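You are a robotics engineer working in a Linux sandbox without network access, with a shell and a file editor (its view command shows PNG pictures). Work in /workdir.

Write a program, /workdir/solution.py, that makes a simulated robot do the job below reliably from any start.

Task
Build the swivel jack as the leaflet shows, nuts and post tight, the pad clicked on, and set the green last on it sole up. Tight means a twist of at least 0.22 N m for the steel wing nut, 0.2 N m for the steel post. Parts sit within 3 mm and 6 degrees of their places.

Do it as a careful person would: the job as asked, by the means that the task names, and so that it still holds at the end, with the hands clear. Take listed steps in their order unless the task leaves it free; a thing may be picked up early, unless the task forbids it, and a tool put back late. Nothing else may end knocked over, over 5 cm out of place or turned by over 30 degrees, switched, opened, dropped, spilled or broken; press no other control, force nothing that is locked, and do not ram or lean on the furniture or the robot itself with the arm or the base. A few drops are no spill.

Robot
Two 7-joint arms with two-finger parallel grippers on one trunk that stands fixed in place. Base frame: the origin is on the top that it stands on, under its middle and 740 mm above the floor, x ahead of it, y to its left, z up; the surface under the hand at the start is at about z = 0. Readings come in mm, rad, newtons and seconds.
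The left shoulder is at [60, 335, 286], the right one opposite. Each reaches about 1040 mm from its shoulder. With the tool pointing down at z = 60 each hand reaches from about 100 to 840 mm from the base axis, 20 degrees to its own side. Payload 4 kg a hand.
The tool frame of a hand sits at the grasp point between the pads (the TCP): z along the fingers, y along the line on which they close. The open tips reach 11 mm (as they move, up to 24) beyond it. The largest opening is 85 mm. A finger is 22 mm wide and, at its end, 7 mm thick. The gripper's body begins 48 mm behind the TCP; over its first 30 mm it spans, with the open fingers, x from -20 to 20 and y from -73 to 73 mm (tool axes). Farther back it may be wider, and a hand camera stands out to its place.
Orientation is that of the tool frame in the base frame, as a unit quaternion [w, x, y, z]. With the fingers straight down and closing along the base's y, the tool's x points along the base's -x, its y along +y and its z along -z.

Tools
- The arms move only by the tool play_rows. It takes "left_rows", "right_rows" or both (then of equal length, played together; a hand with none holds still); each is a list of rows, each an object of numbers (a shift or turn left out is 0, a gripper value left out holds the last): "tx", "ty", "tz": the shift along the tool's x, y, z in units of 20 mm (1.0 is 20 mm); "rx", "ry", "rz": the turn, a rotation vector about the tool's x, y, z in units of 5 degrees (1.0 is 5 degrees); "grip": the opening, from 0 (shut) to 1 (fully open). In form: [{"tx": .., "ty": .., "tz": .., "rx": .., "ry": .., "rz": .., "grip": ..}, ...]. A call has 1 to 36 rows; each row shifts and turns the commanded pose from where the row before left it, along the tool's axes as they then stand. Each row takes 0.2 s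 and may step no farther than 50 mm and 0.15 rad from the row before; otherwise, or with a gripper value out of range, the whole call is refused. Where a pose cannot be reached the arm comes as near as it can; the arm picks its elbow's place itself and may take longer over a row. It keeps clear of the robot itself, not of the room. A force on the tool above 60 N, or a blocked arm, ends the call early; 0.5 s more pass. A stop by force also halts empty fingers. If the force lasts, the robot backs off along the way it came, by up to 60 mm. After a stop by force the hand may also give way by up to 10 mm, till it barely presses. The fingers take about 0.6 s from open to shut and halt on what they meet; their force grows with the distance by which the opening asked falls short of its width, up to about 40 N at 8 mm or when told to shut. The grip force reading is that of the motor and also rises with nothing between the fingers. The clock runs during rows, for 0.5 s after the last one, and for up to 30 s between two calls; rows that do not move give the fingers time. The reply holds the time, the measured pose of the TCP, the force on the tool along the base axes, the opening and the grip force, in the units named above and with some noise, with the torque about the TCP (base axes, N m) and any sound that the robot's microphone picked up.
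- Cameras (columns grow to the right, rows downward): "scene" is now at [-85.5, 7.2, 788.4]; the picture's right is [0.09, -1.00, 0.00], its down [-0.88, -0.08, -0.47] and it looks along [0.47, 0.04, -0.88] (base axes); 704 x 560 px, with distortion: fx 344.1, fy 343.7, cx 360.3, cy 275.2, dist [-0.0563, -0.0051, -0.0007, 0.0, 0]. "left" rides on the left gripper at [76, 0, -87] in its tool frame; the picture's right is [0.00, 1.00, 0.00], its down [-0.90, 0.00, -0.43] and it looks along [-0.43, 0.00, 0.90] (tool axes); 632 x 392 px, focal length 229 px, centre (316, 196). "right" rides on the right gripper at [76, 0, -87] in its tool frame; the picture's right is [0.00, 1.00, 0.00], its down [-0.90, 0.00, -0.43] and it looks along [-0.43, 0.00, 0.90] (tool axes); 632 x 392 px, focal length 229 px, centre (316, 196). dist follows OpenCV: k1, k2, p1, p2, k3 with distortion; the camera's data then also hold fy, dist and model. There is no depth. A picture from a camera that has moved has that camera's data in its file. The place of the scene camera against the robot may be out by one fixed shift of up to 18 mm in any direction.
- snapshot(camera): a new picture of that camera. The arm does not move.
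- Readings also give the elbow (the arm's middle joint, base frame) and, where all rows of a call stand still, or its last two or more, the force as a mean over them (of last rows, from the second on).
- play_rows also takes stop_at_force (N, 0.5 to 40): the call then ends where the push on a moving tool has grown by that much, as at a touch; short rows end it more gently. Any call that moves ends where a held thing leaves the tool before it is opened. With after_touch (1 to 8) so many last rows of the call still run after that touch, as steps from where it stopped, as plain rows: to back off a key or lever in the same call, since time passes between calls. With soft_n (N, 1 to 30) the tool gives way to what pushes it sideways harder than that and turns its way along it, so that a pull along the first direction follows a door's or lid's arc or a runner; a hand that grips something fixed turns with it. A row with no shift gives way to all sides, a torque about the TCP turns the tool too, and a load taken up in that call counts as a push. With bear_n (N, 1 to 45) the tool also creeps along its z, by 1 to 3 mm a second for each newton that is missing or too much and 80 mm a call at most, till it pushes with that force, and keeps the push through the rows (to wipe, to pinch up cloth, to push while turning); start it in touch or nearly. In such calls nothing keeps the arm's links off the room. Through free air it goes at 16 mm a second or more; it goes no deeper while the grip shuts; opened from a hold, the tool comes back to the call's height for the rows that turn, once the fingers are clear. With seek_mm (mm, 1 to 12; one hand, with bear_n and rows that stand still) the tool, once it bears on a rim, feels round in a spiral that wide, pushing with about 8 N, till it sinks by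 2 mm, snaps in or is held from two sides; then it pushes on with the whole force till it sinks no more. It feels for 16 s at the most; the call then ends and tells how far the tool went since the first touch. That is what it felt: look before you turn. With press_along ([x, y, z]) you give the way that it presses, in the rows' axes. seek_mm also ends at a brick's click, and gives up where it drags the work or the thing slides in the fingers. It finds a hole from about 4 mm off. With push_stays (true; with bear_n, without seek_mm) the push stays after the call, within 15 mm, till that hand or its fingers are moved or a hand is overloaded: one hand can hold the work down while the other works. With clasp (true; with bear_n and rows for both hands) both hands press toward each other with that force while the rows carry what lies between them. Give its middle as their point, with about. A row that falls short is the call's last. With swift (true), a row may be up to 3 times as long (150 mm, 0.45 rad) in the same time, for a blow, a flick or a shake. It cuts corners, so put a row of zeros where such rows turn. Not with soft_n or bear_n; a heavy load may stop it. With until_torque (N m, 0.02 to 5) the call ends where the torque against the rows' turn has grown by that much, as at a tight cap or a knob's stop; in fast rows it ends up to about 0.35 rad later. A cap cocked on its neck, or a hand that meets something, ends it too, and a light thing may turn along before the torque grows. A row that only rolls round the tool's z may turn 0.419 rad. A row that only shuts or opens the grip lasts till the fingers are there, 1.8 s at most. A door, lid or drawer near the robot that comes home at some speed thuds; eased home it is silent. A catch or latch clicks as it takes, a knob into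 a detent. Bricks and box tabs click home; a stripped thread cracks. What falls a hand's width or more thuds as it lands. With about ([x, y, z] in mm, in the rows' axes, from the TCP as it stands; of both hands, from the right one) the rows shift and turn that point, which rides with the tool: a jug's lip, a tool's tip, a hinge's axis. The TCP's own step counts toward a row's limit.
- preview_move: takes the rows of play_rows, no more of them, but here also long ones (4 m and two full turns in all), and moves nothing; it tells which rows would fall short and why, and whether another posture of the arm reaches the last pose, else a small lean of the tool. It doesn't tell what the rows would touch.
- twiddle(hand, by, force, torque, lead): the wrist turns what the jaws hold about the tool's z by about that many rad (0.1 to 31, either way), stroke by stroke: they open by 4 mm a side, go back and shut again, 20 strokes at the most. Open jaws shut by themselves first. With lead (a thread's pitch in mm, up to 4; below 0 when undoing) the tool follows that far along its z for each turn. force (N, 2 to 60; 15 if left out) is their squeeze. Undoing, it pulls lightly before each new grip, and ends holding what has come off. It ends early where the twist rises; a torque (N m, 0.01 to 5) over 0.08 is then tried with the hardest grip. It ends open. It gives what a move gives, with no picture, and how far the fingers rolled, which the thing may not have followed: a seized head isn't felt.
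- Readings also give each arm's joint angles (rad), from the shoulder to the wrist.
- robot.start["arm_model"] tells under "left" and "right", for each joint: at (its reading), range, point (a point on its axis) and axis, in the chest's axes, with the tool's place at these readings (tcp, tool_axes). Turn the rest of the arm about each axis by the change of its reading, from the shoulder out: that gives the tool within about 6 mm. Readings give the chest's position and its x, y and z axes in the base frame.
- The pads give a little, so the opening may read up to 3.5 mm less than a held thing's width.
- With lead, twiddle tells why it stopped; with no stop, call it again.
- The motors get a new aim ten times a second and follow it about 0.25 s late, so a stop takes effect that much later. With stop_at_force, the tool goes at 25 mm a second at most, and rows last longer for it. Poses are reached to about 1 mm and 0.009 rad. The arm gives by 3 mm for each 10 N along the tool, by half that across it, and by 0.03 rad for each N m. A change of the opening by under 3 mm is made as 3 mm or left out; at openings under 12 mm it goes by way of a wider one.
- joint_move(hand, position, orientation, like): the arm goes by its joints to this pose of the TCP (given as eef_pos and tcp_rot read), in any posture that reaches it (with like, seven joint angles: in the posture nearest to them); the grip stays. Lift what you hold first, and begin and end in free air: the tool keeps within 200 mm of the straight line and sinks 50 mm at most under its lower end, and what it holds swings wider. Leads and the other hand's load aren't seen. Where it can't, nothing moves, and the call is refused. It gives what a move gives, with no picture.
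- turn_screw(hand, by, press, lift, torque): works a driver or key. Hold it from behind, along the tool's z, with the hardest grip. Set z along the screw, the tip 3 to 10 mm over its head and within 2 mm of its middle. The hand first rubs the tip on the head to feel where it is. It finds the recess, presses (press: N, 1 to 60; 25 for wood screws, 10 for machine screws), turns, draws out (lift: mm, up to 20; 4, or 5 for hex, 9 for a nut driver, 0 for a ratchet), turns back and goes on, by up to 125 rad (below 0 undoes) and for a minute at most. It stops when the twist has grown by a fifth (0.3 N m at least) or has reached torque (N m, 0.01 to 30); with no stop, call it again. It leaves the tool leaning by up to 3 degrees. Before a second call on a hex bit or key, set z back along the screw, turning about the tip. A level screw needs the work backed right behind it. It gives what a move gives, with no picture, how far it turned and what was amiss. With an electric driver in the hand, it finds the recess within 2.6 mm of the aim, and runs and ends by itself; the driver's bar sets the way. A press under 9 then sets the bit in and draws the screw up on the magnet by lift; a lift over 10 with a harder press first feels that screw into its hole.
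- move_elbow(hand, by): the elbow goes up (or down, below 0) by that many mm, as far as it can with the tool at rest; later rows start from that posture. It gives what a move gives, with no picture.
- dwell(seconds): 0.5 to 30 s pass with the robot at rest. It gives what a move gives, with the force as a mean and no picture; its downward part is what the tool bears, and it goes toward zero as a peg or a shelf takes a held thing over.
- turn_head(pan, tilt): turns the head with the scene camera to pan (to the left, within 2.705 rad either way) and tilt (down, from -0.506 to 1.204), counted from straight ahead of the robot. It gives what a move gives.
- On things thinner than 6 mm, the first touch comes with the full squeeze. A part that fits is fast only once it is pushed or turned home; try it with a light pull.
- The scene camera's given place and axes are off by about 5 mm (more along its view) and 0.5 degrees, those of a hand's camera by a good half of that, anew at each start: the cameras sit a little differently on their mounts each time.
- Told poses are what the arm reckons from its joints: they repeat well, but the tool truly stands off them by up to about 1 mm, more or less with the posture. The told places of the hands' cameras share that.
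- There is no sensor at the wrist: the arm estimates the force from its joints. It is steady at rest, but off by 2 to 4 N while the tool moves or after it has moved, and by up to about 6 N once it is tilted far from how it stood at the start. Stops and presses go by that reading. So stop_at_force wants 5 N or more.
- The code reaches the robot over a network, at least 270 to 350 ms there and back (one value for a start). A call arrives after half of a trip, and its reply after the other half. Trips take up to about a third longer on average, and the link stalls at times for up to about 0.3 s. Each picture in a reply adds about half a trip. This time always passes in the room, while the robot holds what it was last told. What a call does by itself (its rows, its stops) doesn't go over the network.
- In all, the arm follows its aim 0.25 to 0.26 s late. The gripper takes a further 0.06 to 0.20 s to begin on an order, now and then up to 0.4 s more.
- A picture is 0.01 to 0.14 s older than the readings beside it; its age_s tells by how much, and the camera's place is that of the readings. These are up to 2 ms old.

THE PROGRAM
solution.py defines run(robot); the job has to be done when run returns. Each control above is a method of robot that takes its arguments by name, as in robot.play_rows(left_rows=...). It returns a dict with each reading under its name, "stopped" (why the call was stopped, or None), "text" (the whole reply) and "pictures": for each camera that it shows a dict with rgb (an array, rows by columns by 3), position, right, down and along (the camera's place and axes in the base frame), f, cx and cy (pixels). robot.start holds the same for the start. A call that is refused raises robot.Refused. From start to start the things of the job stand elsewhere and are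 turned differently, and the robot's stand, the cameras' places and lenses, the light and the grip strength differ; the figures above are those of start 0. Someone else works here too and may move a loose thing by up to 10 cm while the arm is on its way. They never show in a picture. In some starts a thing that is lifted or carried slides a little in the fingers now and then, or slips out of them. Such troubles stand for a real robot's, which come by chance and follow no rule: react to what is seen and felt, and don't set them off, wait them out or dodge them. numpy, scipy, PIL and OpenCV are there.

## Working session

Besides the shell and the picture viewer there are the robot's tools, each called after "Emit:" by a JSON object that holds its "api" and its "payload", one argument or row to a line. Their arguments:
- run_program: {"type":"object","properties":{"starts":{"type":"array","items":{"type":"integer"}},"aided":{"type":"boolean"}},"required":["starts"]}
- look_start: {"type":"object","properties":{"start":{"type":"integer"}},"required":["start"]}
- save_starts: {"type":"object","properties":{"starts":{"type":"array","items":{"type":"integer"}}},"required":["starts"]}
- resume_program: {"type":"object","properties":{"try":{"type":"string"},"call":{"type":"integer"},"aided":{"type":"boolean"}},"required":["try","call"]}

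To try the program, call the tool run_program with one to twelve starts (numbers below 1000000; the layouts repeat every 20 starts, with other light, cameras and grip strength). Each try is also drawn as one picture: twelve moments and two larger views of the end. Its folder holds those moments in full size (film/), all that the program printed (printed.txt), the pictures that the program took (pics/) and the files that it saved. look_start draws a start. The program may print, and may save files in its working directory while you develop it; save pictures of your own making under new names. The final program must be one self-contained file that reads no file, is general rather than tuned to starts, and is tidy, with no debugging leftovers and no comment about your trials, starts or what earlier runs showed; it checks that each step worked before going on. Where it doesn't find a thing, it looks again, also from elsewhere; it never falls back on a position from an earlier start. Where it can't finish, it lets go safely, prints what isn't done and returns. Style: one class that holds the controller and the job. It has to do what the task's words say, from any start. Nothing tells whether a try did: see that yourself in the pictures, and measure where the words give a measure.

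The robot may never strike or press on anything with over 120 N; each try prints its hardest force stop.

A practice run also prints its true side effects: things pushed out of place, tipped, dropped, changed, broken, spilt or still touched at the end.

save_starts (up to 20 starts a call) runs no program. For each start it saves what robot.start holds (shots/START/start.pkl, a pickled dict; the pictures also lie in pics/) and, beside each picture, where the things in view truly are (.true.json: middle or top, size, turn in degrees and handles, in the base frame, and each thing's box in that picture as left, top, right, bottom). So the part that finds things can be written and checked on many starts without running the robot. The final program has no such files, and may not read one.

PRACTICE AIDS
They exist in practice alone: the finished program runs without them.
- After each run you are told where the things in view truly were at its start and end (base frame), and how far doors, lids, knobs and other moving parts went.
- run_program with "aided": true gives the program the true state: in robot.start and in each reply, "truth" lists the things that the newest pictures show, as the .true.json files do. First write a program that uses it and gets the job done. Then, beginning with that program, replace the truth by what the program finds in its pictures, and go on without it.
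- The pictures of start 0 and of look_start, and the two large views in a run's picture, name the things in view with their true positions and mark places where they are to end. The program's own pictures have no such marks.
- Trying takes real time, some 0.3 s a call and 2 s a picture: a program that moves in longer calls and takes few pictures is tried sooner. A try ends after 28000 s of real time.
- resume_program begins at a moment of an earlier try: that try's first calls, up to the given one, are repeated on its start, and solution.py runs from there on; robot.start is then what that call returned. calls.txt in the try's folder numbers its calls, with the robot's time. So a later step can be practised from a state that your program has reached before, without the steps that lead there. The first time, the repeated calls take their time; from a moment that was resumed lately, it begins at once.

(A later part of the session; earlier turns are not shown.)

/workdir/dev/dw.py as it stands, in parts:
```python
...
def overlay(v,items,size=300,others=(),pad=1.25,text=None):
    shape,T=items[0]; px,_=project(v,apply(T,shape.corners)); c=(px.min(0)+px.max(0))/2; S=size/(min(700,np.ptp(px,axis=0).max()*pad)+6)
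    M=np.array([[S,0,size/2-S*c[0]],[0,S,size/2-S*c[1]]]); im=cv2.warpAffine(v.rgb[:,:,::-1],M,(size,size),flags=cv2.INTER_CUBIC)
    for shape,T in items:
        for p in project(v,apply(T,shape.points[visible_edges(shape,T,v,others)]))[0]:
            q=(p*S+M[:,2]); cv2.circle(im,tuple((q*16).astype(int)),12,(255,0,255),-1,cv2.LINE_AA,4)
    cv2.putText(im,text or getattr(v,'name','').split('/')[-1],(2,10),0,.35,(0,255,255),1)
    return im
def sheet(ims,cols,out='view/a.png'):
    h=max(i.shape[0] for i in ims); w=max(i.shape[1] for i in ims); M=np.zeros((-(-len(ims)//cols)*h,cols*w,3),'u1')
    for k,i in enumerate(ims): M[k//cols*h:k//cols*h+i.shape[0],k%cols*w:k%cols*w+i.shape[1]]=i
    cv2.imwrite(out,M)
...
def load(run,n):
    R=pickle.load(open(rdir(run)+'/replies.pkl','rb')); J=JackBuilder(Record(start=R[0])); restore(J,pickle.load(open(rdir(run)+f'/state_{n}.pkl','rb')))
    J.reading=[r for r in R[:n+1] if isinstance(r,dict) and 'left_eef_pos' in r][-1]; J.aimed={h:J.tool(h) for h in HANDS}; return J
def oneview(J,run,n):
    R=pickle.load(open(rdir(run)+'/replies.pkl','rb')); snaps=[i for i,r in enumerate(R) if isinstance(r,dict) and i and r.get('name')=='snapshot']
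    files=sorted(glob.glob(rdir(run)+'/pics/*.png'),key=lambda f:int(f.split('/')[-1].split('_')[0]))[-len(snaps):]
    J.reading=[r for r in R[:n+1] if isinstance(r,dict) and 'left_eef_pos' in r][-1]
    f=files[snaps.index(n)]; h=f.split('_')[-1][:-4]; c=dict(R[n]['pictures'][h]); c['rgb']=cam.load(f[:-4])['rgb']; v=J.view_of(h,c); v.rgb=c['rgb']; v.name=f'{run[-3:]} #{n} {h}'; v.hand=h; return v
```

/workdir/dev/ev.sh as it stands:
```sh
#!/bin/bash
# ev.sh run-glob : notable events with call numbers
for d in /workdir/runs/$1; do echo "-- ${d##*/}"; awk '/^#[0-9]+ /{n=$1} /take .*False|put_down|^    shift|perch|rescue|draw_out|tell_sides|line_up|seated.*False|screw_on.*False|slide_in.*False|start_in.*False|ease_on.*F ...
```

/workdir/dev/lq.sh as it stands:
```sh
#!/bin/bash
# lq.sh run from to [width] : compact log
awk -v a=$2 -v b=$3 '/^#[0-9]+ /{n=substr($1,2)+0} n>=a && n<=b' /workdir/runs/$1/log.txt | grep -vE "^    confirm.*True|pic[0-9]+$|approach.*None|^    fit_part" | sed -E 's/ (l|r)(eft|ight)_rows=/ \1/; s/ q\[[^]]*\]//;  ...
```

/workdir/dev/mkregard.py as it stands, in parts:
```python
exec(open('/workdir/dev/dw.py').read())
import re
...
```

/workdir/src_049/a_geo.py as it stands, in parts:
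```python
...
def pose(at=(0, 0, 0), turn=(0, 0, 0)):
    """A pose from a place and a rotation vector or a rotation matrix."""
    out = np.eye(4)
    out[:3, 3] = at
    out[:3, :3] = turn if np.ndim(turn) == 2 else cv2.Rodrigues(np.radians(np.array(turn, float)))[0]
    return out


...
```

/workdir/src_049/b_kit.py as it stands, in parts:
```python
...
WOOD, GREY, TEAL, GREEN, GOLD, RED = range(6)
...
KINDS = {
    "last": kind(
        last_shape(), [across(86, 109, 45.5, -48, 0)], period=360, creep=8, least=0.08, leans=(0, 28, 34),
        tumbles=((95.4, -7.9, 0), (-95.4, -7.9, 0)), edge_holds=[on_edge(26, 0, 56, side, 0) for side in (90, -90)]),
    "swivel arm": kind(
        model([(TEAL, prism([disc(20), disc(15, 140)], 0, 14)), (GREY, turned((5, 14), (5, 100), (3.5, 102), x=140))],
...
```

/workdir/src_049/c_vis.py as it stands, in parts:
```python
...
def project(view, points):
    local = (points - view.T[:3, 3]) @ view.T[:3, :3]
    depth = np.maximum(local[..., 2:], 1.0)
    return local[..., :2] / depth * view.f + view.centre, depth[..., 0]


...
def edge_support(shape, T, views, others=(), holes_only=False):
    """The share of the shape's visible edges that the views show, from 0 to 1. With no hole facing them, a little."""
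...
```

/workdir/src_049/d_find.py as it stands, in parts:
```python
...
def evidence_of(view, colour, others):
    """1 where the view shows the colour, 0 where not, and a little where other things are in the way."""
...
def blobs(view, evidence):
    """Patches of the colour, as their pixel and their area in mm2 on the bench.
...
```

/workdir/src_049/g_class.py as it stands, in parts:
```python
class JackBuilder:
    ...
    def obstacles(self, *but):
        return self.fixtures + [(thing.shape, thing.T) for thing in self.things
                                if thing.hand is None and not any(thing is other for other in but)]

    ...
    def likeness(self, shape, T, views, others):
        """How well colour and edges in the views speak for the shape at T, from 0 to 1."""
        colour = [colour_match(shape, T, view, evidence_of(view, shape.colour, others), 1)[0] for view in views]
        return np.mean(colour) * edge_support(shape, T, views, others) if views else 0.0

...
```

Emit:
{"api": "run_program", "payload": {
  "starts": [228,230,239,220,221,223,224,226,232,236]
}}

```text
start 228: the program ran to its end; ended at 421 s after 237 calls; force stops 0; side effects: none; picture: runs/049_start228/film.png
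truly, at the start (base frame, mm): spindle foot middle [253.0, 308.0, 40.0], turned -90.0 degrees; steel washer middle [223.0, 485.0, 22.0], turned -90.0 degrees; steel washer middle [273.0, 485.0, 22.0], turned -90.0 degrees; index block middle [176.0, 440.0, 25.0], turned 102.0 degrees; brass bearing ring middle [15.0, -203.0, 4.0], turned 137.0 degrees; swivel arm middle [420.0, 179.0, 63.0], turned 116.0 degrees; black collar middle [158.0, -75.0, 11.0], turned -78.0 degrees; brass last pin middle [438.0, -77.0, 33.0], turned -90.0 degrees; red index pin middle [371.0, 24.0, 21.0], turned -78.0 degrees; long toe sleeve middle [420.0, -290.0, 41.0], turned -41.0 degrees; yellow spacer middle [254.0, -301.0, 17.0], turned -91.0 degrees; yellow spacer middle [294.0, -176.0, 17.0], turned 151.0 degrees; toe saddle middle [473.0, -221.0, 23.0], turned 16.0 degrees; green last middle [453.0, 507.0, 66.0], turned 62.0 degrees; steel wing nut middle [123.0, -11.0, 9.0], turned 61.0 degrees; steel wing nut middle [185.0, -150.0, 21.0], turned -175.0 degrees
truly, at the end (base frame, mm): spindle foot middle [252.0, 183.0, 52.0], turned -90.0 degrees; steel washer middle [420.0, 146.0, 28.0], turned 171.0 degrees; steel washer middle [198.0, 183.0, 36.0], turned -106.0 degrees; index block middle [251.0, 95.0, 37.0], turned 90.0 degrees; brass bearing ring middle [15.0, -203.0, 4.0], turned 137.0 degrees; swivel arm middle [420.0, 179.0, 63.0], turned 116.0 degrees; black collar middle [158.0, -75.0, 11.0], turned -78.0 degrees; brass last pin middle [438.0, -77.0, 33.0], turned -90.0 degrees; red index pin middle [371.0, 25.0, 21.0], turned -78.0 degrees; long toe sleeve middle [420.0, -290.0, 41.0], turned -41.0 degrees; yellow spacer middle [254.0, -301.0, 17.0], turned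 -91.0 degrees; yellow spacer middle [294.0, -176.0, 17.0], turned 151.0 degrees; toe saddle middle [473.0, -221.0, 23.0], turned 16.0 degrees; green last middle [453.0, 507.0, 66.0], turned 62.0 degrees; steel wing nut middle [123.0, -11.0, 9.0], turned 61.0 degrees; steel wing nut middle [182.0, -151.0, 20.0], turned -175.0 degrees
Stopped because the washer was not found. Not fitted: last, swivel arm, saddle, pad, index pin, bearing ring, spacer, brass pin, collar, sleeve, post, wing nut, washer.

start 230: the program ran to its end; ended at 1673 s after 789 calls; force stops 0; side effects: none; picture: runs/049_start230/film.png
truly, at the start (base frame, mm): spindle foot middle [431.0, 462.0, 40.0], turned -90.0 degrees; index block middle [248.0, 503.0, 25.0], turned -90.0 degrees; brass bearing ring middle [193.0, -171.0, 16.0], turned -75.0 degrees; swivel arm middle [439.0, 288.0, 63.0], turned -91.0 degrees; black collar middle [325.0, -38.0, 16.0], turned 13.0 degrees; brass last pin middle [438.0, 23.0, 33.0], turned -90.0 degrees; red index pin middle [368.0, 89.0, 21.0], turned 104.0 degrees; long toe sleeve middle [397.0, -90.0, 41.0], turned -79.0 degrees; yellow spacer middle [341.0, -132.0, 17.0], turned -156.0 degrees; yellow spacer middle [112.0, 64.0, 5.0], turned -44.0 degrees; toe saddle middle [397.0, -193.0, 23.0], turned 38.0 degrees; green last middle [441.0, 604.0, 66.0], turned 24.0 degrees; steel wing nut middle [149.0, -28.0, 9.0], turned -108.0 degrees; steel wing nut middle [147.0, -78.0, 9.0], turned 35.0 degrees; steel post middle [251.0, 13.0, 26.0], turned 83.0 degrees; rubber toe pad middle [494.0, -94.0, 12.0], turned 116.0 degrees
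truly, at the end (base frame, mm): spindle foot middle [250.0, 283.0, 52.0], turned -90.0 degrees; steel washer middle [304.0, 283.0, 36.0], turned -91.0 degrees; steel washer middle [199.0, 283.0, 36.0], turned 113.0 degrees; index block middle [251.0, 196.0, 37.0], turned -90.0 degrees; brass bearing ring middle [251.0, 284.0, 46.0], turned -135.0 degrees; swivel arm middle [250.0, 216.0, 101.0], turned -90.0 degrees; black collar middle [250.0, 283.0, 68.0], turned 13.0 degrees; brass last pin middle [251.0, 283.0, 107.0], turned -150.0 degrees; red index pin middle [251.0, 195.0, 60.0], turned -103.0 degrees; long toe sleeve middle [250.0, 143.0, 93.0], turned -32.0 degrees; green last middle [251.0, 219.0, 154.0], turned -90.0 degrees; steel wing nut middle [304.0, 283.0, 48.0], turned -127.0 degrees; steel wing nut middle [198.0, 283.0, 48.0], turned -5.0 degrees; steel post middle [250.0, 284.0, 86.0], turned -79.0 degrees; far heel margin middle [342.0, -673.0, 186.0], turned to 74.5 degrees (shut 0.0, open 80.0); near heel margin middle [283.0, -673.0, 186.0], turned to 77.1 degrees (shut 0.0, open 80.0)
truly, parts that move: far heel margin turns from 0 (shut) to 80 (open) degrees: 74.5 at the start, 74.5 to 74.5 on the way, 74.5 at the end; near heel margin turns from 0 (shut) to 80 (open) degrees: 77.1 at the start, 77.1 to 77.1 on the way, 77.1 at the end
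The jack is built and the last sits on it.

start 239: the program ran to its end; ended at 1712 s after 798 calls; force stops 0; side effects: none; picture: runs/049_start239/film.png
truly, at the start (base frame, mm): spindle foot middle [253.0, 358.0, 40.0], turned -90.0 degrees; steel washer middle [273.0, 535.0, 22.0], turned -90.0 degrees; index block middle [248.0, 453.0, 25.0], turned -90.0 degrees; brass bearing ring middle [216.0, -245.0, 16.0], turned 92.0 degrees; swivel arm middle [398.0, 165.0, 63.0], turned -90.0 degrees; black collar middle [285.0, -242.0, 16.0], turned -162.0 degrees; brass last pin middle [438.0, -27.0, 33.0], turned -90.0 degrees; red index pin middle [414.0, -125.0, 21.0], turned 36.0 degrees; long toe sleeve middle [377.0, -55.0, 41.0], turned 134.0 degrees; yellow spacer middle [193.0, -111.0, 17.0], turned -65.0 degrees; yellow spacer middle [338.0, -151.0, 17.0], turned 94.0 degrees; toe saddle middle [435.0, -222.0, 23.0], turned 166.0 degrees; green last middle [377.0, 428.0, 66.0], turned 91.0 degrees; steel wing nut middle [151.0, 43.0, 9.0], turned -69.0 degrees; steel wing nut middle [130.0, -6.0, 9.0], turned -177.0 degrees; steel post middle [287.0, -60.0, 26.0], turned -114.0 degrees
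truly, at the end (base frame, mm): spindle foot middle [251.0, 233.0, 52.0], turned -90.0 degrees; steel washer middle [304.0, 234.0, 36.0], turned -90.0 degrees; steel washer middle [198.0, 233.0, 36.0], turned -108.0 degrees; index block middle [251.0, 145.0, 37.0], turned -90.0 degrees; brass bearing ring middle [251.0, 233.0, 46.0], turned 47.0 degrees; swivel arm middle [252.0, 166.0, 101.0], turned -90.0 degrees; black collar middle [251.0, 233.0, 68.0], turned -88.0 degrees; brass last pin middle [251.0, 234.0, 107.0], turned -89.0 degrees; red index pin middle [251.0, 145.0, 60.0], turned 71.0 degrees; long toe sleeve middle [253.0, 94.0, 93.0], turned 124.0 degrees; yellow spacer middle [252.0, 93.0, 127.0], turned 95.0 degrees; green last middle [250.0, 168.0, 154.0], turned -90.0 degrees; steel wing nut middle [304.0, 233.0, 48.0], turned 132.0 degrees; steel wing nut middle [198.0, 233.0, 48.0], turned -125.0 degrees; steel post middle [251.0, 233.0, 86.0], turned -77.0 degrees; far heel margin middle [342.0, -723.0, 186.0], turned to 74.5 degrees (shut 0.0, open 80.0)
truly, parts that move: far heel margin turns from 0 (shut) to 80 (open) degrees: 74.5 at the start, 74.5 to 74.5 on the way, 74.5 at the end
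The jack is built and the last sits on it.

start 220: the program ran to its end; ended at 1480 s after 724 calls; force stops 0; side effects: none; picture: runs/049_start220/film.png
truly, at the start (base frame, mm): spindle foot middle [253.0, 258.0, 40.0], turned -90.0 degrees; steel washer middle [223.0, 435.0, 22.0], turned -90.0 degrees; steel washer middle [273.0, 435.0, 22.0], turned -90.0 degrees; index block middle [284.0, 389.0, 25.0], turned 85.0 degrees; brass bearing ring middle [174.0, -301.0, 16.0], turned -48.0 degrees; swivel arm middle [398.0, 169.0, 63.0], turned 105.0 degrees; black collar middle [276.0, -253.0, 16.0], turned 170.0 degrees; brass last pin middle [438.0, -127.0, 33.0], turned -90.0 degrees; red index pin middle [484.0, -180.0, 26.0], turned 165.0 degrees; long toe sleeve middle [491.0, -234.0, 29.0], turned 31.0 degrees; yellow spacer middle [233.0, -118.0, 17.0], turned -162.0 degrees; yellow spacer middle [334.0, -100.0, 17.0], turned -7.0 degrees; toe saddle middle [447.0, -74.0, 23.0], turned -14.0 degrees; green last middle [441.0, 410.0, 66.0], turned 121.0 degrees; steel wing nut middle [184.0, -101.0, 21.0], turned 176.0 degrees; steel wing nut middle [342.0, -334.0, 21.0], turned -126.0 degrees
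truly, at the end (base frame, mm): spindle foot middle [253.0, 136.0, 52.0], turned -91.0 degrees; steel washer middle [306.0, 136.0, 36.0], turned -91.0 degrees; steel washer middle [200.0, 137.0, 36.0], turned -91.0 degrees; index block middle [252.0, 48.0, 37.0], turned 90.0 degrees; brass bearing ring middle [253.0, 136.0, 46.0], turned -47.0 degrees; swivel arm middle [253.0, 69.0, 101.0], turned -90.0 degrees; black collar middle [253.0, 137.0, 68.0], turned 169.0 degrees; brass last pin middle [254.0, 137.0, 107.0], turned -90.0 degrees; red index pin middle [252.0, 49.0, 60.0], turned 116.0 degrees; long toe sleeve middle [252.0, -4.0, 93.0], turned 21.0 degrees; green last middle [252.0, 72.0, 154.0], turned -91.0 degrees; steel wing nut middle [200.0, 136.0, 48.0], turned 100.0 degrees; steel wing nut middle [306.0, 135.0, 48.0], turned -61.0 degrees; steel post middle [253.0, 136.0, 86.0], turned 88.0 degrees; far heel margin middle [342.0, -823.0, 186.0], turned to 74.5 degrees (shut 0.0, open 80.0); near heel margin middle [283.0, -823.0, 186.0], turned to 77.1 degrees (shut 0.0, open 80.0)
truly, parts that move: far heel margin turns from 0 (shut) to 80 (open) degrees: 74.5 at the start, 74.5 to 74.5 on the way, 74.5 at the end; near heel margin turns from 0 (shut) to 80 (open) degrees: 77.1 at the start, 77.1 to 77.1 on the way, 77.1 at the end
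The jack is built and the last sits on it.

start 221: the program ran to its end; ended at 1388 s after 678 calls; force stops 0; side effects: none; picture: runs/049_start221/film.png
truly, at the start (base frame, mm): spindle foot middle [253.0, 408.0, 40.0], turned -90.0 degrees; steel washer middle [223.0, 585.0, 22.0], turned -90.0 degrees; steel washer middle [273.0, 585.0, 22.0], turned -90.0 degrees; index block middle [191.0, 535.0, 25.0], turned 109.0 degrees; brass bearing ring middle [189.0, -191.0, 16.0], turned 155.0 degrees; swivel arm middle [415.0, 213.0, 63.0], turned 93.0 degrees; black collar middle [171.0, -39.0, 16.0], turned -178.0 degrees; brass last pin middle [438.0, 23.0, 33.0], turned -90.0 degrees; red index pin middle [384.0, -153.0, 21.0], turned 61.0 degrees; long toe sleeve middle [404.0, -23.0, 41.0], turned 28.0 degrees; yellow spacer middle [253.0, -52.0, 17.0], turned -32.0 degrees; yellow spacer middle [20.0, 110.0, 5.0], turned -37.0 degrees; toe saddle middle [416.0, -83.0, 23.0], turned 39.0 degrees; green last middle [469.0, 516.0, 66.0], turned -14.0 degrees; steel wing nut middle [288.0, -167.0, 21.0], turned 27.0 degrees; steel wing nut middle [309.0, -3.0, 21.0], turned -1.0 degrees
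truly, at the end (base frame, mm): spindle foot middle [251.0, 283.0, 52.0], turned -90.0 degrees; steel washer middle [197.0, 282.0, 36.0], turned -90.0 degrees; steel washer middle [304.0, 282.0, 36.0], turned -90.0 degrees; index block middle [251.0, 194.0, 37.0], turned 90.0 degrees; brass bearing ring middle [250.0, 283.0, 46.0], turned -85.0 degrees; swivel arm middle [250.0, 216.0, 101.0], turned -90.0 degrees; black collar middle [251.0, 283.0, 68.0], turned -179.0 degrees; brass last pin middle [251.0, 283.0, 107.0], turned -150.0 degrees; red index pin middle [251.0, 195.0, 60.0], turned 101.0 degrees; long toe sleeve middle [250.0, 144.0, 93.0], turned 23.0 degrees; yellow spacer middle [250.0, 143.0, 137.0], turned -32.0 degrees; yellow spacer middle [251.0, 143.0, 127.0], turned -52.0 degrees; green last middle [249.0, 218.0, 154.0], turned -90.0 degrees; steel wing nut middle [304.0, 283.0, 48.0], turned 39.0 degrees; steel wing nut middle [198.0, 283.0, 48.0], turned 1.0 degrees; steel post middle [251.0, 283.0, 86.0], turned -39.0 degrees
The jack is built and the last sits on it.

start 223: the program ran to its end; ended at 1389 s after 711 calls; force stops 0; side effects: none; picture: runs/049_start223/film.png
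truly, at the start (base frame, mm): spindle foot middle [303.0, 308.0, 40.0], turned -90.0 degrees; steel washer middle [273.0, 485.0, 22.0], turned -90.0 degrees; steel washer middle [323.0, 485.0, 22.0], turned -90.0 degrees; index block middle [203.0, 499.0, 22.0], turned -42.0 degrees; brass bearing ring middle [125.0, -200.0, 4.0], turned -74.0 degrees; swivel arm middle [433.0, 155.0, 63.0], turned 77.0 degrees; black collar middle [384.0, -256.0, 16.0], turned 90.0 degrees; brass last pin middle [488.0, -77.0, 33.0], turned -90.0 degrees; red index pin middle [519.0, -160.0, 21.0], turned 169.0 degrees; long toe sleeve middle [472.0, -351.0, 10.0], turned 176.0 degrees; yellow spacer middle [387.0, -183.0, 17.0], turned 138.0 degrees; yellow spacer middle [112.0, 39.0, 5.0], turned -146.0 degrees; toe saddle middle [502.0, -245.0, 23.0], turned -29.0 degrees; green last middle [502.0, 475.0, 66.0], turned -54.0 degrees; steel wing nut middle [230.0, -98.0, 21.0], turned 16.0 degrees; steel wing nut middle [238.0, -157.0, 21.0], turned 98.0 degrees
truly, at the end (base frame, mm): spindle foot middle [301.0, 183.0, 52.0], turned -90.0 degrees; steel washer middle [354.0, 183.0, 36.0], turned -90.0 degrees; steel washer middle [248.0, 182.0, 36.0], turned -114.0 degrees; index block middle [301.0, 95.0, 37.0], turned -90.0 degrees; brass bearing ring middle [301.0, 182.0, 46.0], turned -74.0 degrees; swivel arm middle [301.0, 115.0, 101.0], turned -90.0 degrees; black collar middle [301.0, 182.0, 68.0], turned 89.0 degrees; brass last pin middle [301.0, 183.0, 107.0], turned -123.0 degrees; red index pin middle [301.0, 95.0, 60.0], turned -101.0 degrees; long toe sleeve middle [302.0, 43.0, 93.0], turned -143.0 degrees; green last middle [301.0, 118.0, 154.0],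 turned -90.0 degrees; steel wing nut middle [248.0, 183.0, 48.0], turned 106.0 degrees; steel wing nut middle [354.0, 183.0, 48.0], turned 133.0 degrees; steel post middle [301.0, 183.0, 86.0], turned -142.0 degrees; near heel margin middle [333.0, -773.0, 186.0], turned to 77.1 degrees (shut 0.0, open 80.0); far heel margin middle [392.0, -773.0, 186.0], turned to 74.5 degrees (shut 0.0, open 80.0)
truly, parts that move: near heel margin turns from 0 (shut) to 80 (open) degrees: 77.1 at the start, 77.1 to 77.1 on the way, 77.1 at the end; far heel margin turns from 0 (shut) to 80 (open) degrees: 74.5 at the start, 74.5 to 74.5 on the way, 74.5 at the end
The jack is built and the last sits on it.

start 224: the program ran to its end; ended at 1649 s after 796 calls; force stops 0; side effects: none; picture: runs/049_start224/film.png
truly, at the start (base frame, mm): spindle foot middle [253.0, 358.0, 40.0], turned -90.0 degrees; steel washer middle [223.0, 535.0, 22.0], turned -90.0 degrees; steel washer middle [273.0, 535.0, 22.0], turned -90.0 degrees; index block middle [185.0, 457.0, 25.0], turned 72.0 degrees; brass bearing ring middle [73.0, -210.0, 4.0], turned -42.0 degrees; swivel arm middle [416.0, 91.0, 63.0], turned 121.0 degrees; black collar middle [273.0, -222.0, 16.0], turned -90.0 degrees; brass last pin middle [438.0, -27.0, 33.0], turned -90.0 degrees; red index pin middle [483.0, -160.0, 15.0], turned 86.0 degrees; long toe sleeve middle [530.0, -80.0, 10.0], turned -91.0 degrees; yellow spacer middle [130.0, -112.0, 5.0], turned 125.0 degrees; yellow spacer middle [157.0, -28.0, 11.0], turned -140.0 degrees; toe saddle middle [348.0, -81.0, 23.0], turned -138.0 degrees; green last middle [409.0, 427.0, 66.0], turned -90.0 degrees; steel wing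 nut middle [228.0, -29.0, 20.0], turned -39.0 degrees; steel wing nut middle [274.0, -86.0, 20.0], turned 166.0 degrees
truly, at the end (base frame, mm): spindle foot middle [250.0, 234.0, 52.0], turned -90.0 degrees; steel washer middle [304.0, 234.0, 36.0], turned -90.0 degrees; steel washer middle [198.0, 233.0, 36.0], turned -176.0 degrees; index block middle [251.0, 145.0, 37.0], turned -90.0 degrees; brass bearing ring middle [250.0, 233.0, 46.0], turned -42.0 degrees; swivel arm middle [251.0, 166.0, 101.0], turned -89.0 degrees; black collar middle [251.0, 233.0, 68.0], turned -90.0 degrees; brass last pin middle [250.0, 233.0, 107.0], turned -89.0 degrees; red index pin middle [251.0, 145.0, 60.0], turned -45.0 degrees; long toe sleeve middle [253.0, 94.0, 93.0], turned -172.0 degrees; yellow spacer middle [252.0, 94.0, 127.0], turned 125.0 degrees; green last middle [249.0, 168.0, 154.0], turned -90.0 degrees; steel wing nut middle [304.0, 233.0, 48.0], turned -51.0 degrees; steel wing nut middle [198.0, 233.0, 48.0], turned -118.0 degrees; steel post middle [250.0, 234.0, 86.0], turned 137.0 degrees; far heel margin middle [342.0, -723.0, 186.0], turned to 74.5 degrees (shut 0.0, open 80.0)
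truly, parts that move: far heel margin turns from 0 (shut) to 80 (open) degrees: 74.5 at the start, 74.5 to 74.5 on the way, 74.5 at the end
The jack is built and the last sits on it.

start 226: the program ran to its end; ended at 1583 s after 747 calls; force stops 0; side effects: none; picture: runs/049_start226/film.png
truly, at the start (base frame, mm): spindle foot middle [303.0, 308.0, 40.0], turned -90.0 degrees; steel washer middle [273.0, 485.0, 22.0], turned -90.0 degrees; steel washer middle [323.0, 485.0, 22.0], turned -90.0 degrees; index block middle [452.0, 281.0, 25.0], turned -102.0 degrees; brass bearing ring middle [119.0, -194.0, 4.0], turned 24.0 degrees; swivel arm middle [428.0, 133.0, 63.0], turned -99.0 degrees; black collar middle [334.0, -95.0, 16.0], turned 118.0 degrees; brass last pin middle [488.0, -77.0, 33.0], turned -90.0 degrees; red index pin middle [461.0, -268.0, 21.0], turned 82.0 degrees; long toe sleeve middle [419.0, -166.0, 41.0], turned -69.0 degrees; yellow spacer middle [273.0, -94.0, 17.0], turned 101.0 degrees; yellow spacer middle [107.0, 37.0, 5.0], turned 67.0 degrees; toe saddle middle [436.0, -87.0, 23.0], turned -27.0 degrees; green last middle [518.0, 468.0, 66.0], turned 81.0 degrees; steel wing nut middle [200.0, 21.0, 9.0], turned -45.0 degrees; steel wing nut middle [339.0, -274.0, 21.0], turned -58.0 degrees
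truly, at the end (base frame, mm): spindle foot middle [300.0, 183.0, 52.0], turned -90.0 degrees; steel washer middle [248.0, 183.0, 36.0], turned -90.0 degrees; steel washer middle [353.0, 183.0, 36.0], turned -90.0 degrees; index block middle [301.0, 95.0, 37.0], turned -90.0 degrees; brass bearing ring middle [300.0, 183.0, 46.0], turned 23.0 degrees; swivel arm middle [300.0, 115.0, 101.0], turned -90.0 degrees; black collar middle [300.0, 183.0, 68.0], turned 119.0 degrees; brass last pin middle [301.0, 183.0, 107.0], turned -90.0 degrees; red index pin middle [301.0, 95.0, 60.0], turned 79.0 degrees; long toe sleeve middle [301.0, 43.0, 93.0], turned -68.0 degrees; yellow spacer middle [301.0, 43.0, 127.0], turned 70.0 degrees; green last middle [300.0, 118.0, 154.0], turned -91.0 degrees; steel wing nut middle [354.0, 183.0, 48.0], turned 128.0 degrees; steel wing nut middle [248.0, 183.0, 48.0], turned 118.0 degrees; steel post middle [300.0, 183.0, 86.0], turned -100.0 degrees; near heel margin middle [333.0, -773.0, 186.0], turned to 77.1 degrees (shut 0.0, open 80.0)
truly, parts that move: near heel margin turns from 0 (shut) to 80 (open) degrees: 77.1 at the start, 77.1 to 77.1 on the way, 77.1 at the end
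The jack is built and the last sits on it.

start 232: the program ran to its end; ended at 1697 s after 796 calls; force stops 0; side effects: none; picture: runs/049_start232/film.png
truly, at the start (base frame, mm): spindle foot middle [333.0, 550.0, 36.0], turned -87.0 degrees; steel washer middle [273.0, 485.0, 22.0], turned -90.0 degrees; steel washer middle [323.0, 485.0, 22.0], turned -90.0 degrees; index block middle [226.0, 412.0, 25.0], turned -103.0 degrees; brass bearing ring middle [117.0, -191.0, 4.0], turned 8.0 degrees; swivel arm middle [436.0, 112.0, 63.0], turned 82.0 degrees; black collar middle [323.0, -272.0, 16.0], turned -90.0 degrees; brass last pin middle [488.0, -77.0, 33.0], turned -90.0 degrees; red index pin middle [418.0, -236.0, 21.0], turned 46.0 degrees; long toe sleeve middle [474.0, -239.0, 41.0], turned 88.0 degrees; yellow spacer middle [367.0, -122.0, 17.0], turned -76.0 degrees; yellow spacer middle [355.0, -70.0, 17.0], turned 5.0 degrees; toe saddle middle [432.0, -166.0, 23.0], turned -17.0 degrees; green last middle [459.0, 377.0, 66.0], turned -90.0 degrees; steel wing nut middle [282.0, -41.0, 21.0], turned -172.0 degrees; steel wing nut middle [165.0, -4.0, 9.0], turned 125.0 degrees
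truly, at the end (base frame, mm): spindle foot middle [302.0, 183.0, 52.0], turned -90.0 degrees; steel washer middle [248.0, 183.0, 36.0], turned -95.0 degrees; steel washer middle [355.0, 183.0, 36.0], turned -90.0 degrees; index block middle [301.0, 95.0, 37.0], turned -90.0 degrees; brass bearing ring middle [302.0, 183.0, 46.0], turned 68.0 degrees; swivel arm middle [302.0, 115.0, 101.0], turned -90.0 degrees; black collar middle [301.0, 183.0, 68.0], turned -91.0 degrees; brass last pin middle [302.0, 183.0, 107.0], turned -90.0 degrees; red index pin middle [301.0, 95.0, 60.0], turned 34.0 degrees; long toe sleeve middle [302.0, 43.0, 93.0], turned 98.0 degrees; yellow spacer middle [302.0, 43.0, 127.0], turned -76.0 degrees; green last middle [300.0, 119.0, 154.0], turned -90.0 degrees; steel wing nut middle [354.0, 183.0, 48.0], turned -167.0 degrees; steel wing nut middle [248.0, 183.0, 48.0], turned 118.0 degrees; steel post middle [302.0, 183.0, 86.0], turned -69.0 degrees; near heel margin middle [333.0, -773.0, 186.0], turned to 77.1 degrees (shut 0.0, open 80.0)
truly, parts that move: near heel margin turns from 0 (shut) to 80 (open) degrees: 77.1 at the start, 77.1 to 77.1 on the way, 77.1 at the end
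The jack is built and the last sits on it.

start 236: the program ran to its end; ended at 1586 s after 781 calls; force stops 0; side effects: none; picture: runs/049_start236/film.png
truly, at the start (base frame, mm): spindle foot middle [303.0, 208.0, 40.0], turned -90.0 degrees; steel washer middle [273.0, 385.0, 22.0], turned -90.0 degrees; steel washer middle [323.0, 385.0, 22.0], turned -90.0 degrees; index block middle [240.0, 304.0, 25.0], turned 104.0 degrees; brass bearing ring middle [254.0, -392.0, 16.0], turned -118.0 degrees; swivel arm middle [477.0, -42.0, 63.0], turned -89.0 degrees; black collar middle [268.0, -216.0, 16.0], turned 105.0 degrees; brass last pin middle [488.0, -177.0, 33.0], turned -90.0 degrees; red index pin middle [420.0, -76.0, 21.0], turned -60.0 degrees; long toe sleeve middle [522.0, -271.0, 41.0], turned 90.0 degrees; yellow spacer middle [256.0, -159.0, 17.0], turned -165.0 degrees; yellow spacer middle [41.0, -96.0, 5.0], turned -56.0 degrees; toe saddle middle [462.0, -342.0, 23.0], turned 18.0 degrees; green last middle [478.0, 383.0, 66.0], turned 66.0 degrees; steel wing nut middle [185.0, -146.0, 9.0], turned -128.0 degrees; steel wing nut middle [339.0, -272.0, 21.0], turned 10.0 degrees
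truly, at the end (base frame, mm): spindle foot middle [301.0, 82.0, 52.0], turned -90.0 degrees; steel washer middle [354.0, 83.0, 36.0], turned -107.0 degrees; steel washer middle [248.0, 83.0, 36.0], turned -66.0 degrees; index block middle [301.0, -5.0, 37.0], turned 90.0 degrees; brass bearing ring middle [301.0, 82.0, 46.0], turned -119.0 degrees; swivel arm middle [301.0, 15.0, 101.0], turned -90.0 degrees; black collar middle [301.0, 82.0, 68.0], turned 105.0 degrees; brass last pin middle [302.0, 82.0, 107.0], turned -92.0 degrees; red index pin middle [301.0, -5.0, 60.0], turned -33.0 degrees; long toe sleeve middle [301.0, -58.0, 93.0], turned 94.0 degrees; yellow spacer middle [302.0, -57.0, 127.0], turned -165.0 degrees; yellow spacer middle [302.0, -57.0, 137.0], turned -58.0 degrees; green last middle [301.0, 17.0, 154.0], turned -90.0 degrees; steel wing nut middle [248.0, 83.0, 48.0], turned -138.0 degrees; steel wing nut middle [354.0, 83.0, 48.0], turned 36.0 degrees; steel post middle [301.0, 82.0, 86.0], turned 20.0 degrees
The jack is built and the last sits on it.
```

```bash
cd /workdir && dev/ev.sh '049_*' | cut -c1-900; grep -h "^    twist" runs/049_*/log.txt | awk '{printf "%s ", $4}'; echo; dev/lq.sh 049_start228 105 140 170
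```

```text
-- 049_start220
#50 take_stock ; #159REFUSED joint_move it found no way there; nothing moved; #175REFUSED joint_move it found no way there; nothing moved; #271 DROP; 
-- 049_start221
#47 take_stock ; 
-- 049_start223
#47 take_stock ; #532 DROP; #533 rescue left <brass pin s0.39> -> False ; #651 seek; 
-- 049_start224
#47 take_stock ; #123 DROP; #127 take <spindle foot s0.39> -> False ; #134 put_down left ; #211 DROP; #213 take <wing nut s0.46> -> False ; #614 seek; #774 ease_on right -> False ; 
-- 049_start226
#47 take_stock ; #276 put_down right ; #276 shift <wing nut s0.59> ; 
-- 049_start228
#48 take_stock ; #130 DROP; #136 rescue left <washer s0.61> -> False ; #235 raise RuntimeError(f"the {name} was not found"); #235RuntimeError: the washer was not found; 
-- 049_start230
#47 take_stock ; #133 put_down left ; #133 shift <wing nut s0.45> ; #187 take_stock ; #200 put_down left ; #200 shift <wing nut s0.48> ; #636 seek; 
-- 049_start232
#47 take_stock ; #73 DROP; #74 rescue left <spindle foot s0.41> -> False ; #323 put_down left ; #323 shift <wing nut s0.43> ; 
-- 049_start236
#51 take_stock ; #200 DROP; #201 rescue right <wing nut s0.41> -> False ; #533 take <post s0.45> -> False ; 
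-- 049_start239
#47 take_stock ; #64REFUSED joint_move it found no way there; nothing moved; #162 put_down left ; #162 shift <wing nut s0.44> ; #223 take_stock ; #240 put_down right ; #240 shift <wing nut s0.51> ; #483 DROP; #484 rescue left <swivel arm s0.53> -> False ; #667 seek; #669 seek; 
0.47 0.39 0.27 0.38 0.33 0.43 0.41 0.38 0.32 0.34 0.35 0.47 0.52 0.38 0.60 0.46 0.64 0.24 0.49 0.52 0.03 0.45 0.44 0.53 0.53 0.17 0.60 0.39 0.46 0.37 0.40 
#106 t196 l12 p[201.5,181.8,104.2] F[-0.9,-0.1,-0.6] Mz0.0 w22.1 
 pinpoint moved [-0.1 0.1 0. ] share(tool) [0.6 -0.6 -0.1] sup0.55
 regard washer still [-1.1 -0.4 2.1] turn -0.5 sup 0.66
#108 t198 l3 p[200.6,183.0,70.6] F[0.4,-0.8,1.2] Mz0.07 w22.1 
#109 t201 l7 sf=6 p[201.0,181.9,61.6] F[-1.2,0.4,0.9] Mz0.07 w22.1 
 lower h=6.3 of 13 off(tool) [-1.1 0.4]
 start_in left . [200.9 182.4 55.3 -175.9 23.4 18.5] -> True 
#110 t202 l1 p[201.0,181.9,61.7] F[-1.2,0.4,1.0] Mz0.1 w31.7 
#111 t203 l3 p[200.9,181.8,113.9] F[-0.8,-0.6,-2.2] Mz-0.03 w31.7 
 refit_bed [-0.2 0.2 -0.1] yaw0.01 sup0.60 True
 refit washer [0.3 0.2 -0. ] sup0.70
 seated <washer [197.8 183.4 33.8 -15. ] s0.70> left [197.6 183. 33.9 -15. ] -> True 
===== fit_part washer done at call 112 t 203.3
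#114 t208 l8 p[226.2,484.5,106.5] F[1.7,-0.4,-0.9] Mz0.07 w84.8 
#118 t213 l12 p[224.0,488.3,106.1] F[0.2,1.0,-0.4] Mz0.1 w84.8 
#121 t217 l12 p[226.6,484.7,107.1] F[-0.3,-0.5,0.0] Mz0.11 w84.8 
 pinpoint moved [-0.1 ] share(tool) [0. -0. -0.] sup0.67
 approach <washer [223.6 485. 20.1 -3.5] s0.61> . -> <plan left c2.5 at[226.8 485. 41.5] lean12 slant12 open40> 
#122 t221 l15 sf=9 p[226.3,485.0,41.5] F[0.9,2.2,0.1] Mz0.28 w40.3 
#123 t222 l1 p[226.4,485.0,41.5] F[0.4,2.3,0.3] Mz0.2 w22.1 
 held washer w22.1 in_hand [1.2 -0.1 19.6] seems [-0.5 0. 0.8] turn -0.3
#125 t225 l8 sf=14 p[226.4,484.9,81.7] F[0.1,0.7,-2.2] Mz-0.04 w22.1 
 take -> True 
#127 t229 l7 p[306.7,183.2,104.4] F[0.4,-0.9,-0.3] Mz0.04 w22.1 
 regard washer still [-0.3 0.1 0.2] turn -0.4 sup 0.74
 refit_bed [-0.1 0. 0.2] yaw-0.09 sup0.53 True
 refit thread [0. 0. 0.] sup0.55
#130 t232 l12 p[374.6,162.4,104.8] F[-0.3,0.9,-1.6] Mz0.02 w0.0 r9 the held thing left the tool
#131 t234 l1 p[374.9,161.4,104.8] F[0.7,1.3,-0.7] Mz-0.14 w0.0 
#133 t240 l20 p[303.9,184.1,104.0] F[1.1,-1.5,-2.1] Mz-0.05 w0.0 
#136 t244 l12 p[307.0,182.0,104.5] F[-0.1,-0.2,-2.0] Mz0.04 w0.0 
 pinpoint moved [0. 0. 0.] share(tool) [0.1 -0.1 -0. ] sup0.56
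 rescue left <washer [373.8 164. 83.4 -0.1 -0.1 -65.7] s0.61> . -> False 
#138 t247 l10 p[326.6,116.4,147.0] F[-0.8,0.7,0.6] Mz-0.12 w84.8 
```

```bash
cd /workdir && sed -n 60,100p dev/dw.py; dev/lq.sh 049_start228 138 235 110 | head -60
```

```text
        d,x=min(c,key=lambda a:a[0]); tl=tilt_of(x.T)
        if d>2.5 or abs(tl-t['tilt'])>5 or x.score<.25: out.append(f"{x.name} d{d:.1f} tilt {tl:.0f}/{t['tilt']} s{x.score:.2f}")
    return out
def load(run,n):
    R=pickle.load(open(rdir(run)+'/replies.pkl','rb')); J=JackBuilder(Record(start=R[0])); restore(J,pickle.load(open(rdir(run)+f'/state_{n}.pkl','rb')))
    J.reading=[r for r in R[:n+1] if isinstance(r,dict) and 'left_eef_pos' in r][-1]; J.aimed={h:J.tool(h) for h in HANDS}; return J
def oneview(J,run,n):
    R=pickle.load(open(rdir(run)+'/replies.pkl','rb')); snaps=[i for i,r in enumerate(R) if isinstance(r,dict) and i and r.get('name')=='snapshot']
    files=sorted(glob.glob(rdir(run)+'/pics/*.png'),key=lambda f:int(f.split('/')[-1].split('_')[0]))[-len(snaps):]
    J.reading=[r for r in R[:n+1] if isinstance(r,dict) and 'left_eef_pos' in r][-1]
    f=files[snaps.index(n)]; h=f.split('_')[-1][:-4]; c=dict(R[n]['pictures'][h]); c['rgb']=cam.load(f[:-4])['rgb']; v=J.view_of(h,c); v.rgb=c['rgb']; v.name=f'{run[-3:]} #{n} {h}'; v.hand=h; return v
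#138 t247 l10 p[326.6,116.4,147.0] F[-0.8,0.7,0.6] Mz-0.12 w84.8 
#141 t250 l4 p[292.1,81.5,106.6] F[-0.7,-2.7,0.0] Mz0.19 w84.8 
#144 t255 l15 p[419.8,164.2,155.0] F[-1.2,0.0,-1.0] Mz0.02 w84.8 
#146 t258 move_elbow hand=left by=90.35520381091416 p[419.7,164.5,155.6] F[1.4,0.5,1.2] Mz0.02 w84.8 
#148 t263 l16 p[332.1,639.8,288.9] F[0.6,-1.8,-0.3] Mz0.08 w84.8 
#150 t268 r18 p[203.0,129.9,155.8] F[-1.2,0.1,0.5] Mz0.08 w85.1 
#153 t272 r12 p[297.2,82.3,164.7] F[1.4,-0.2,-1.3] Mz-0.03 w85.1 
#156 t276 r10 p[238.4,71.1,171.0] F[0.1,0.4,-0.2] Mz-0.07 w85.1 
#159 t280 r9 p[297.3,82.5,164.5] F[0.0,-0.1,-1.7] Mz-0.14 w85.1 
#162 t287 r21 p[334.2,-638.8,289.0] F[-1.6,0.6,0.1] Mz-0.17 w85.1 
#164 t291 l11 p[374.3,185.1,145.0] F[-1.1,-0.9,-0.4] Mz0.03 w84.8 
#167 t296 l14 p[258.3,245.1,160.9] F[0.7,0.0,-0.5] Mz0.16 w84.8 
#170 t301 l12 p[334.0,638.2,289.6] F[-1.0,0.8,-2.4] Mz0.03 w84.8 
#172 t305 r15 p[373.4,-33.0,146.4] F[-0.9,-0.6,1.3] Mz-0.1 w85.1 
#175 t310 r12 p[223.8,58.8,145.8] F[-1.3,0.7,1.4] Mz-0.03 w85.1 
#178 t317 r17 p[335.2,-639.7,288.8] F[-0.3,0.5,1.2] Mz-0.16 w85.1 
#179 t318 move_elbow hand=right by=17.622087157936562 p[335.1,-639.9,288.8] F[0.0,0.3,0.4] Mz-0.14 w85.1 
#181 t323 l15 p[125.8,218.3,160.2] F[0.3,2.0,-1.3] Mz-0.16 w84.8 
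#184 t326 l9 p[410.2,454.7,159.6] F[-1.7,-0.8,-0.8] Mz-0.09 w84.8 
#187 t330 l6 p[254.3,441.9,160.0] F[0.7,-1.4,0.3] Mz0.05 w84.8 
#190 t333 l7 p[334.4,639.7,288.9] F[-1.7,-0.2,-1.9] Mz0.01 w84.8 
#192 t338 r16 p[133.1,12.5,159.1] F[-0.6,-0.4,-1.1] Mz-0.11 w85.1 
#195 t342 r7 p[353.3,-188.2,146.0] F[-0.5,0.5,1.0] Mz0.08 w85.1 
#198 t345 r6 p[221.9,-140.5,145.8] F[0.7,-0.4,2.1] Mz-0.12 w85.1 
#201 t350 r12 p[335.1,-640.1,289.0] F[0.6,0.6,-0.1] Mz-0.15 w85.1 
#202 t352 move_elbow hand=right by=51.17651931378734 p[335.3,-639.8,289.4] F[0.4,0.2,0.0] Mz-0.18 w85.1 
#204 t357 l15 p[64.5,491.4,146.3] F[0.5,0.3,-0.7] Mz-0.06 w84.8 
#207 t363 l15 p[334.8,640.0,288.8] F[0.3,-0.4,-2.7] Mz-0.06 w84.8 
#209 t366 r10 p[427.8,-743.4,329.2] F[-0.7,-0.8,1.5] Mz-0.08 w85.1 
#210 t372 joint_move hand=right p[428.2,-743.3,329.6] F[-0.5,1.1,2.9] Mz-0.13 w85.1 
 untwist right 2.30 -> True 
#212 t379 r21 p[126.7,-171.6,159.6] F[1.0,0.2,-0.3] Mz-0.14 w85.1 
#215 t384 r14 p[334.6,-639.7,289.0] F[-0.5,1.0,-0.7] Mz-0.05 w85.1 
#217 t389 l15 p[375.5,659.2,145.4] F[-0.4,0.1,-0.2] Mz0.13 w84.8 
#220 t392 l6 p[205.6,611.9,145.6] F[0.1,-1.4,0.3] Mz0.19 w84.8 
#223 t395 l6 p[64.9,660.4,146.4] F[0.7,-0.8,-0.9] Mz0.05 w84.8 
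#226 t400 l15 p[335.6,639.8,289.3] F[-1.1,-0.6,-1.7] Mz0.06 w84.8 
#228 t403 r7 p[402.0,-368.9,161.0] F[-0.8,-0.3,-0.7] Mz-0.07 w85.1 
#231 t406 r6 p[257.6,-380.2,160.8] F[0.0,0.8,-0.3] Mz-0.06 w85.1 
#234 t414 r20 p[101.2,-464.9,125.0] F[-1.4,-0.1,0.6] Mz-0.26 w85.1 
Traceback (most recent call last):
 File "solution.py",line 2469,in traced
 try: build()
 ~~~~~^^
 File "solution.py",line 2339,in build
 self.fit_part("washer",self.place_on(stud,0,0,20,13,drop=6.5,fine=True,fix=self.start_in))
 ~~~~~~~~~~~~~^^^^^^^^^^^^^^^^^^^^^^^^^^^^^^^^^^^^^^^^^^^^^^^^^^^^^^^^^^^^^^^^^^^^^^^^^^^^^^^^^^^^^
 File "solution.py",line 2426,in f
 r=g(*a,**k); extra=''
 File "solution.py",line 2242,in fit_part
 thing,plan = self.fetch(name,place)
 ~~~~~~~~~~^^^^^^^^^^^^^
 File "solution.py",line 2220,in fetch
 thing = self.loose(name)
 File "solution.py",line 1307,in loose
 raise RuntimeError(f"the {name} was not found")
RuntimeError: the washer was not found
```

```bash
cd /workdir && cat > /tmp/v.py <<'E'
exec(open('/workdir/dev/dw.py').read())
run='049_start228'; J=load(run,112)
ims=[]
T=pose((420,146,26)); sh=KINDS['washer']
for n in (139,142,145,154,165,173):
    v=oneview(J,run,n); ims.append(overlay(v,[(sh,T)],300,pad=5))
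    others=J.obstacles(*[t for t in J.things if t.name=='washer' and not t.built])
    ev=evidence_of(v,GREY,others)
    print(n,J.likeness(sh,T,[v],others),edge_support(sh,T,[v],others),[(p.round(),round(a)) for p,a in blobs(v,ev) if np.linalg.norm(p-project(v,T[:3,3])[0])<30],project(v,T[:3,3])[0])
sheet(ims,3)
E
python3 /tmp/v.py; cat src/d_find.py
```

```text
139 0.06453592643576027 0.6379709395805825 [(array([358., 140.]), 17)] [362.  128.9]
142 0.005334517436244396 0.5334516561848993 [] [358.6 128.9]
145 0.17307000123793903 0.6130588535741366 [(array([343., 126.]), 158)] [338.6 116.1]
154 0.0 0.0 [] [ 175.3 -153.4]
165 0.16026933578826966 0.6069489939490338 [(array([374., 220.]), 149)] [375.  210.6]
173 0.03882276797349599 0.563087084848119 [] [216.3  46. ]
# ---------------------------------------------------------------- finding things by colour

def chroma(rgb):
    tones = np.log(cv2.GaussianBlur(rgb.astype(np.float32), (0, 0), 0.7) + 6)
    return tones[..., ::2] - tones[..., 1:2]


def wood_tint(view):
    """The colour cast of the bench top, which fills most of a view from above."""
    rows, columns = np.nonzero(view.free[::4, ::4])
    spots = on_level(view, 4 * np.c_[columns, rows], 0)
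    bench = (np.abs(spots[:, :2] - (300, 100)) < (220, 500)).all(1)
    tints = view.chroma[::4, ::4][rows[bench], columns[bench]]
    warmth = tints[:, 0] - tints[:, 1]
    return np.median(tints[warmth > np.percentile(warmth, 40)], axis=0)


def colours_of(tints):
    """The colour of each pixel, from its tint against the wood's."""
    red, blue = np.moveaxis(tints, -1, 0)
    return np.select([(red < -0.4) & (red + blue < -0.6), red < -0.27, (blue < -0.27) & (red < 0.3),
                      (red > 0.25) & (blue > -0.1 - red / 5), blue - 0.6 * red > 0.21],
                     [GREEN, TEAL, GOLD, RED, GREY], WOOD).astype(np.uint8)


def sampled(picture, pixels, how=cv2.INTER_LINEAR):
    return cv2.remap(picture, *pixels.T[:, None].astype(np.float32), how)


def fill(canvas, pixels, value):
    outline = cv2.convexHull((np.clip(pixels, -2e4, 2e4) * 16).astype(np.int32))
    cv2.fillConvexPoly(canvas, outline, value, shift=4)


def paint(canvas, shape, T, view, corner=(0, 0), value=None):
    """Draws the shape's pieces from the back to the front, each in its colour or all in one value."""
    pieces = [(apply(T, piece.corners), piece.colour) for piece in shape.solids]
    for points, colour in sorted(pieces, key=lambda piece: -piece[0].mean(0) @ view.T[:3, 2]):
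        depth = (points - view.T[:3, 3]) @ view.T[:3, 2] - 30
        ahead = depth > 0
        share = depth[ahead, None] / (depth[ahead, None] - depth[~ahead])
        cut = points[ahead, None] + share[..., None] * (points[~ahead] - points[ahead, None])
        if ahead.any():
            pixels = project(view, np.vstack([points[ahead], cut.reshape(-1, 3)]))[0]
            fill(canvas, pixels - corner, colour if value is None else value)


def colour_match(shape, T, view, evidence, reach=0):
    """How well the shape's outline fits the evidence of its colour, and the best shift in pixels."""
    corners = apply(T, shape.corners)
    pixels = project(view, corners)[0]
    corner, size = np.floor(pixels.min(0)) - 5, np.ceil(np.ptp(pixels, axis=0)).astype(int) + 11
    if size.max() > 700:
        return 0.0, np.zeros(2)
    drawn = np.zeros(size[::-1], np.uint8)
    paint(drawn, shape, T, view, corner)
    inside, covered = (drawn == shape.colour).astype(np.float32), (drawn > 0).astype(np.uint8)
    if shape.plain:
        top, depth = np.full(size[::-1], 0.15, np.float32), shape.plain + 9 * np.sin(np.radians(tilt_of(T)))
        fill(top, pixels[corners[:, 2] > corners[:, 2].max() - depth] - corner, 1)
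        inside *= top
    for x, y, radius, low, high in shape.holes:
        z = high if T[2, 2] > 0 else low
        if z is not None:
            fill(inside, project(view, apply(T, turned((radius, z), x=x, y=y, sides=12)))[0] - corner, 0)
    around = cv2.dilate(covered, np.ones((7, 7), np.uint8)) > covered
    stencil = (inside / max(inside.sum(), 1) - around / max(around.sum(), 1)).astype(np.float32)
    window = cv2.warpAffine(evidence, np.c_[np.eye(2), reach - corner], tuple(size + 2 * reach),
                            flags=cv2.INTER_NEAREST, borderValue=0.3)
    _, best, _, at = cv2.minMaxLoc(cv2.matchTemplate(window, stencil, cv2.TM_CCORR))
    return max(best, 0.0), np.array(at, float) - reach


def mark_plates(view, built):
    """Notes where the view shows the tops of the built plates, and where those look smooth and thus bare.

    Teal paint hardly stands out from the bed, so there it is told by being a little greener.
    """
    faces, grey, green = np.zeros_like(view.colours), view.tones.mean(2), -cv2.blur(view.chroma.sum(2), (3, 3))
    cool = np.isin(view.colours, (GREY, TEAL))
    pieces = [(apply(thing.T, piece.corners), k == 0 and thing.name in PLATES and thing.name != "index block")
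              for thing in built for k, piece in enumerate(thing.shape.solids)]
    pieces.append((apply(built[0].T, LABEL + 0.1 * UP), False))
    for number, (points, wide) in enumerate(sorted(pieces, key=lambda piece: piece[0][:, 2].max())):
        pixels, depth = project(view, points)
        if depth.min() > 30:
            fill(faces, pixels, 0)
            fill(faces, pixels[points[:, 2] > points[:, 2].max() - 1], wide * (number + 1))
    for number in np.unique(faces * view.free)[1:]:
        face = smooth = cv2.erode((view.free & (faces == number)).astype(np.uint8), np.ones((3, 3), np.uint8)) > 0
        for _ in range(3):
            trust = (smooth + 0.02 * face).astype(np.float32)
            shading = cv2.blur(grey * trust, (61, 61)) / (cv2.blur(trust, (61, 61)) + 1e-6)
            smooth = face & (np.abs(grey - shading) < 0.05)
        if number == 1 and face.any():
            teal = face & cool & (green > np.median(green[face]) + 0.08)
            view.colours[teal], smooth[teal] = TEAL, False
        view.plates, view.bare = view.plates | face, view.bare | smooth & cool


def evidence_of(view, colour, others):
    """1 where the view shows the colour, 0 where not, and a little where other things are in the way."""
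    covered = (~view.free).astype(np.uint8)
    for shape, T in others:
        if shape.solids[0].colour != WOOD:
            paint(covered, shape, T, view, value=1)
    covered = (cv2.dilate(covered, np.ones((3, 3), np.uint8)) > 0) & ~view.plates
    return np.where(covered, 0.3, (view.colours == colour) & ~view.bare).astype(np.float32)


def shows_colour(shape, T, view):
    """Whether any of the shape's colour is there. Steel may take on any colour."""
    return shape.colour == GREY or colour_match(shape, T, view, evidence_of(view, shape.colour, ()))[0] > 0.1


def blobs(view, evidence):
    """Patches of the colour, as their pixel and their area in mm2 on the bench.

    On the plates a patch runs together with the shadows, so there its thickest parts count as patches too.
    """
    mask = cv2.morphologyEx((evidence > 0.5).astype(np.uint8), cv2.MORPH_OPEN, np.ones((2, 2), np.uint8))
    mask = cv2.dilate(mask, np.ones((3, 3), np.uint8))
    _, _, stats, centres = cv2.connectedComponentsWithStats(mask)
    thick = cv2.GaussianBlur(cv2.distanceTransform(mask * view.plates, cv2.DIST_L2, 5), (0, 0), 2)
    cores = (thick > 3) & (thick == cv2.dilate(thick, np.ones((21, 21), np.uint8)))
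    pixels = np.vstack([centres[1:], np.argwhere(cores)[:, ::-1]])
    areas = np.r_[stats[1:, cv2.CC_STAT_AREA], 6 * thick[cores] ** 2]
    return zip(pixels, areas * (project(view, on_level(view, pixels, 20))[1] / view.f) ** 2)
```

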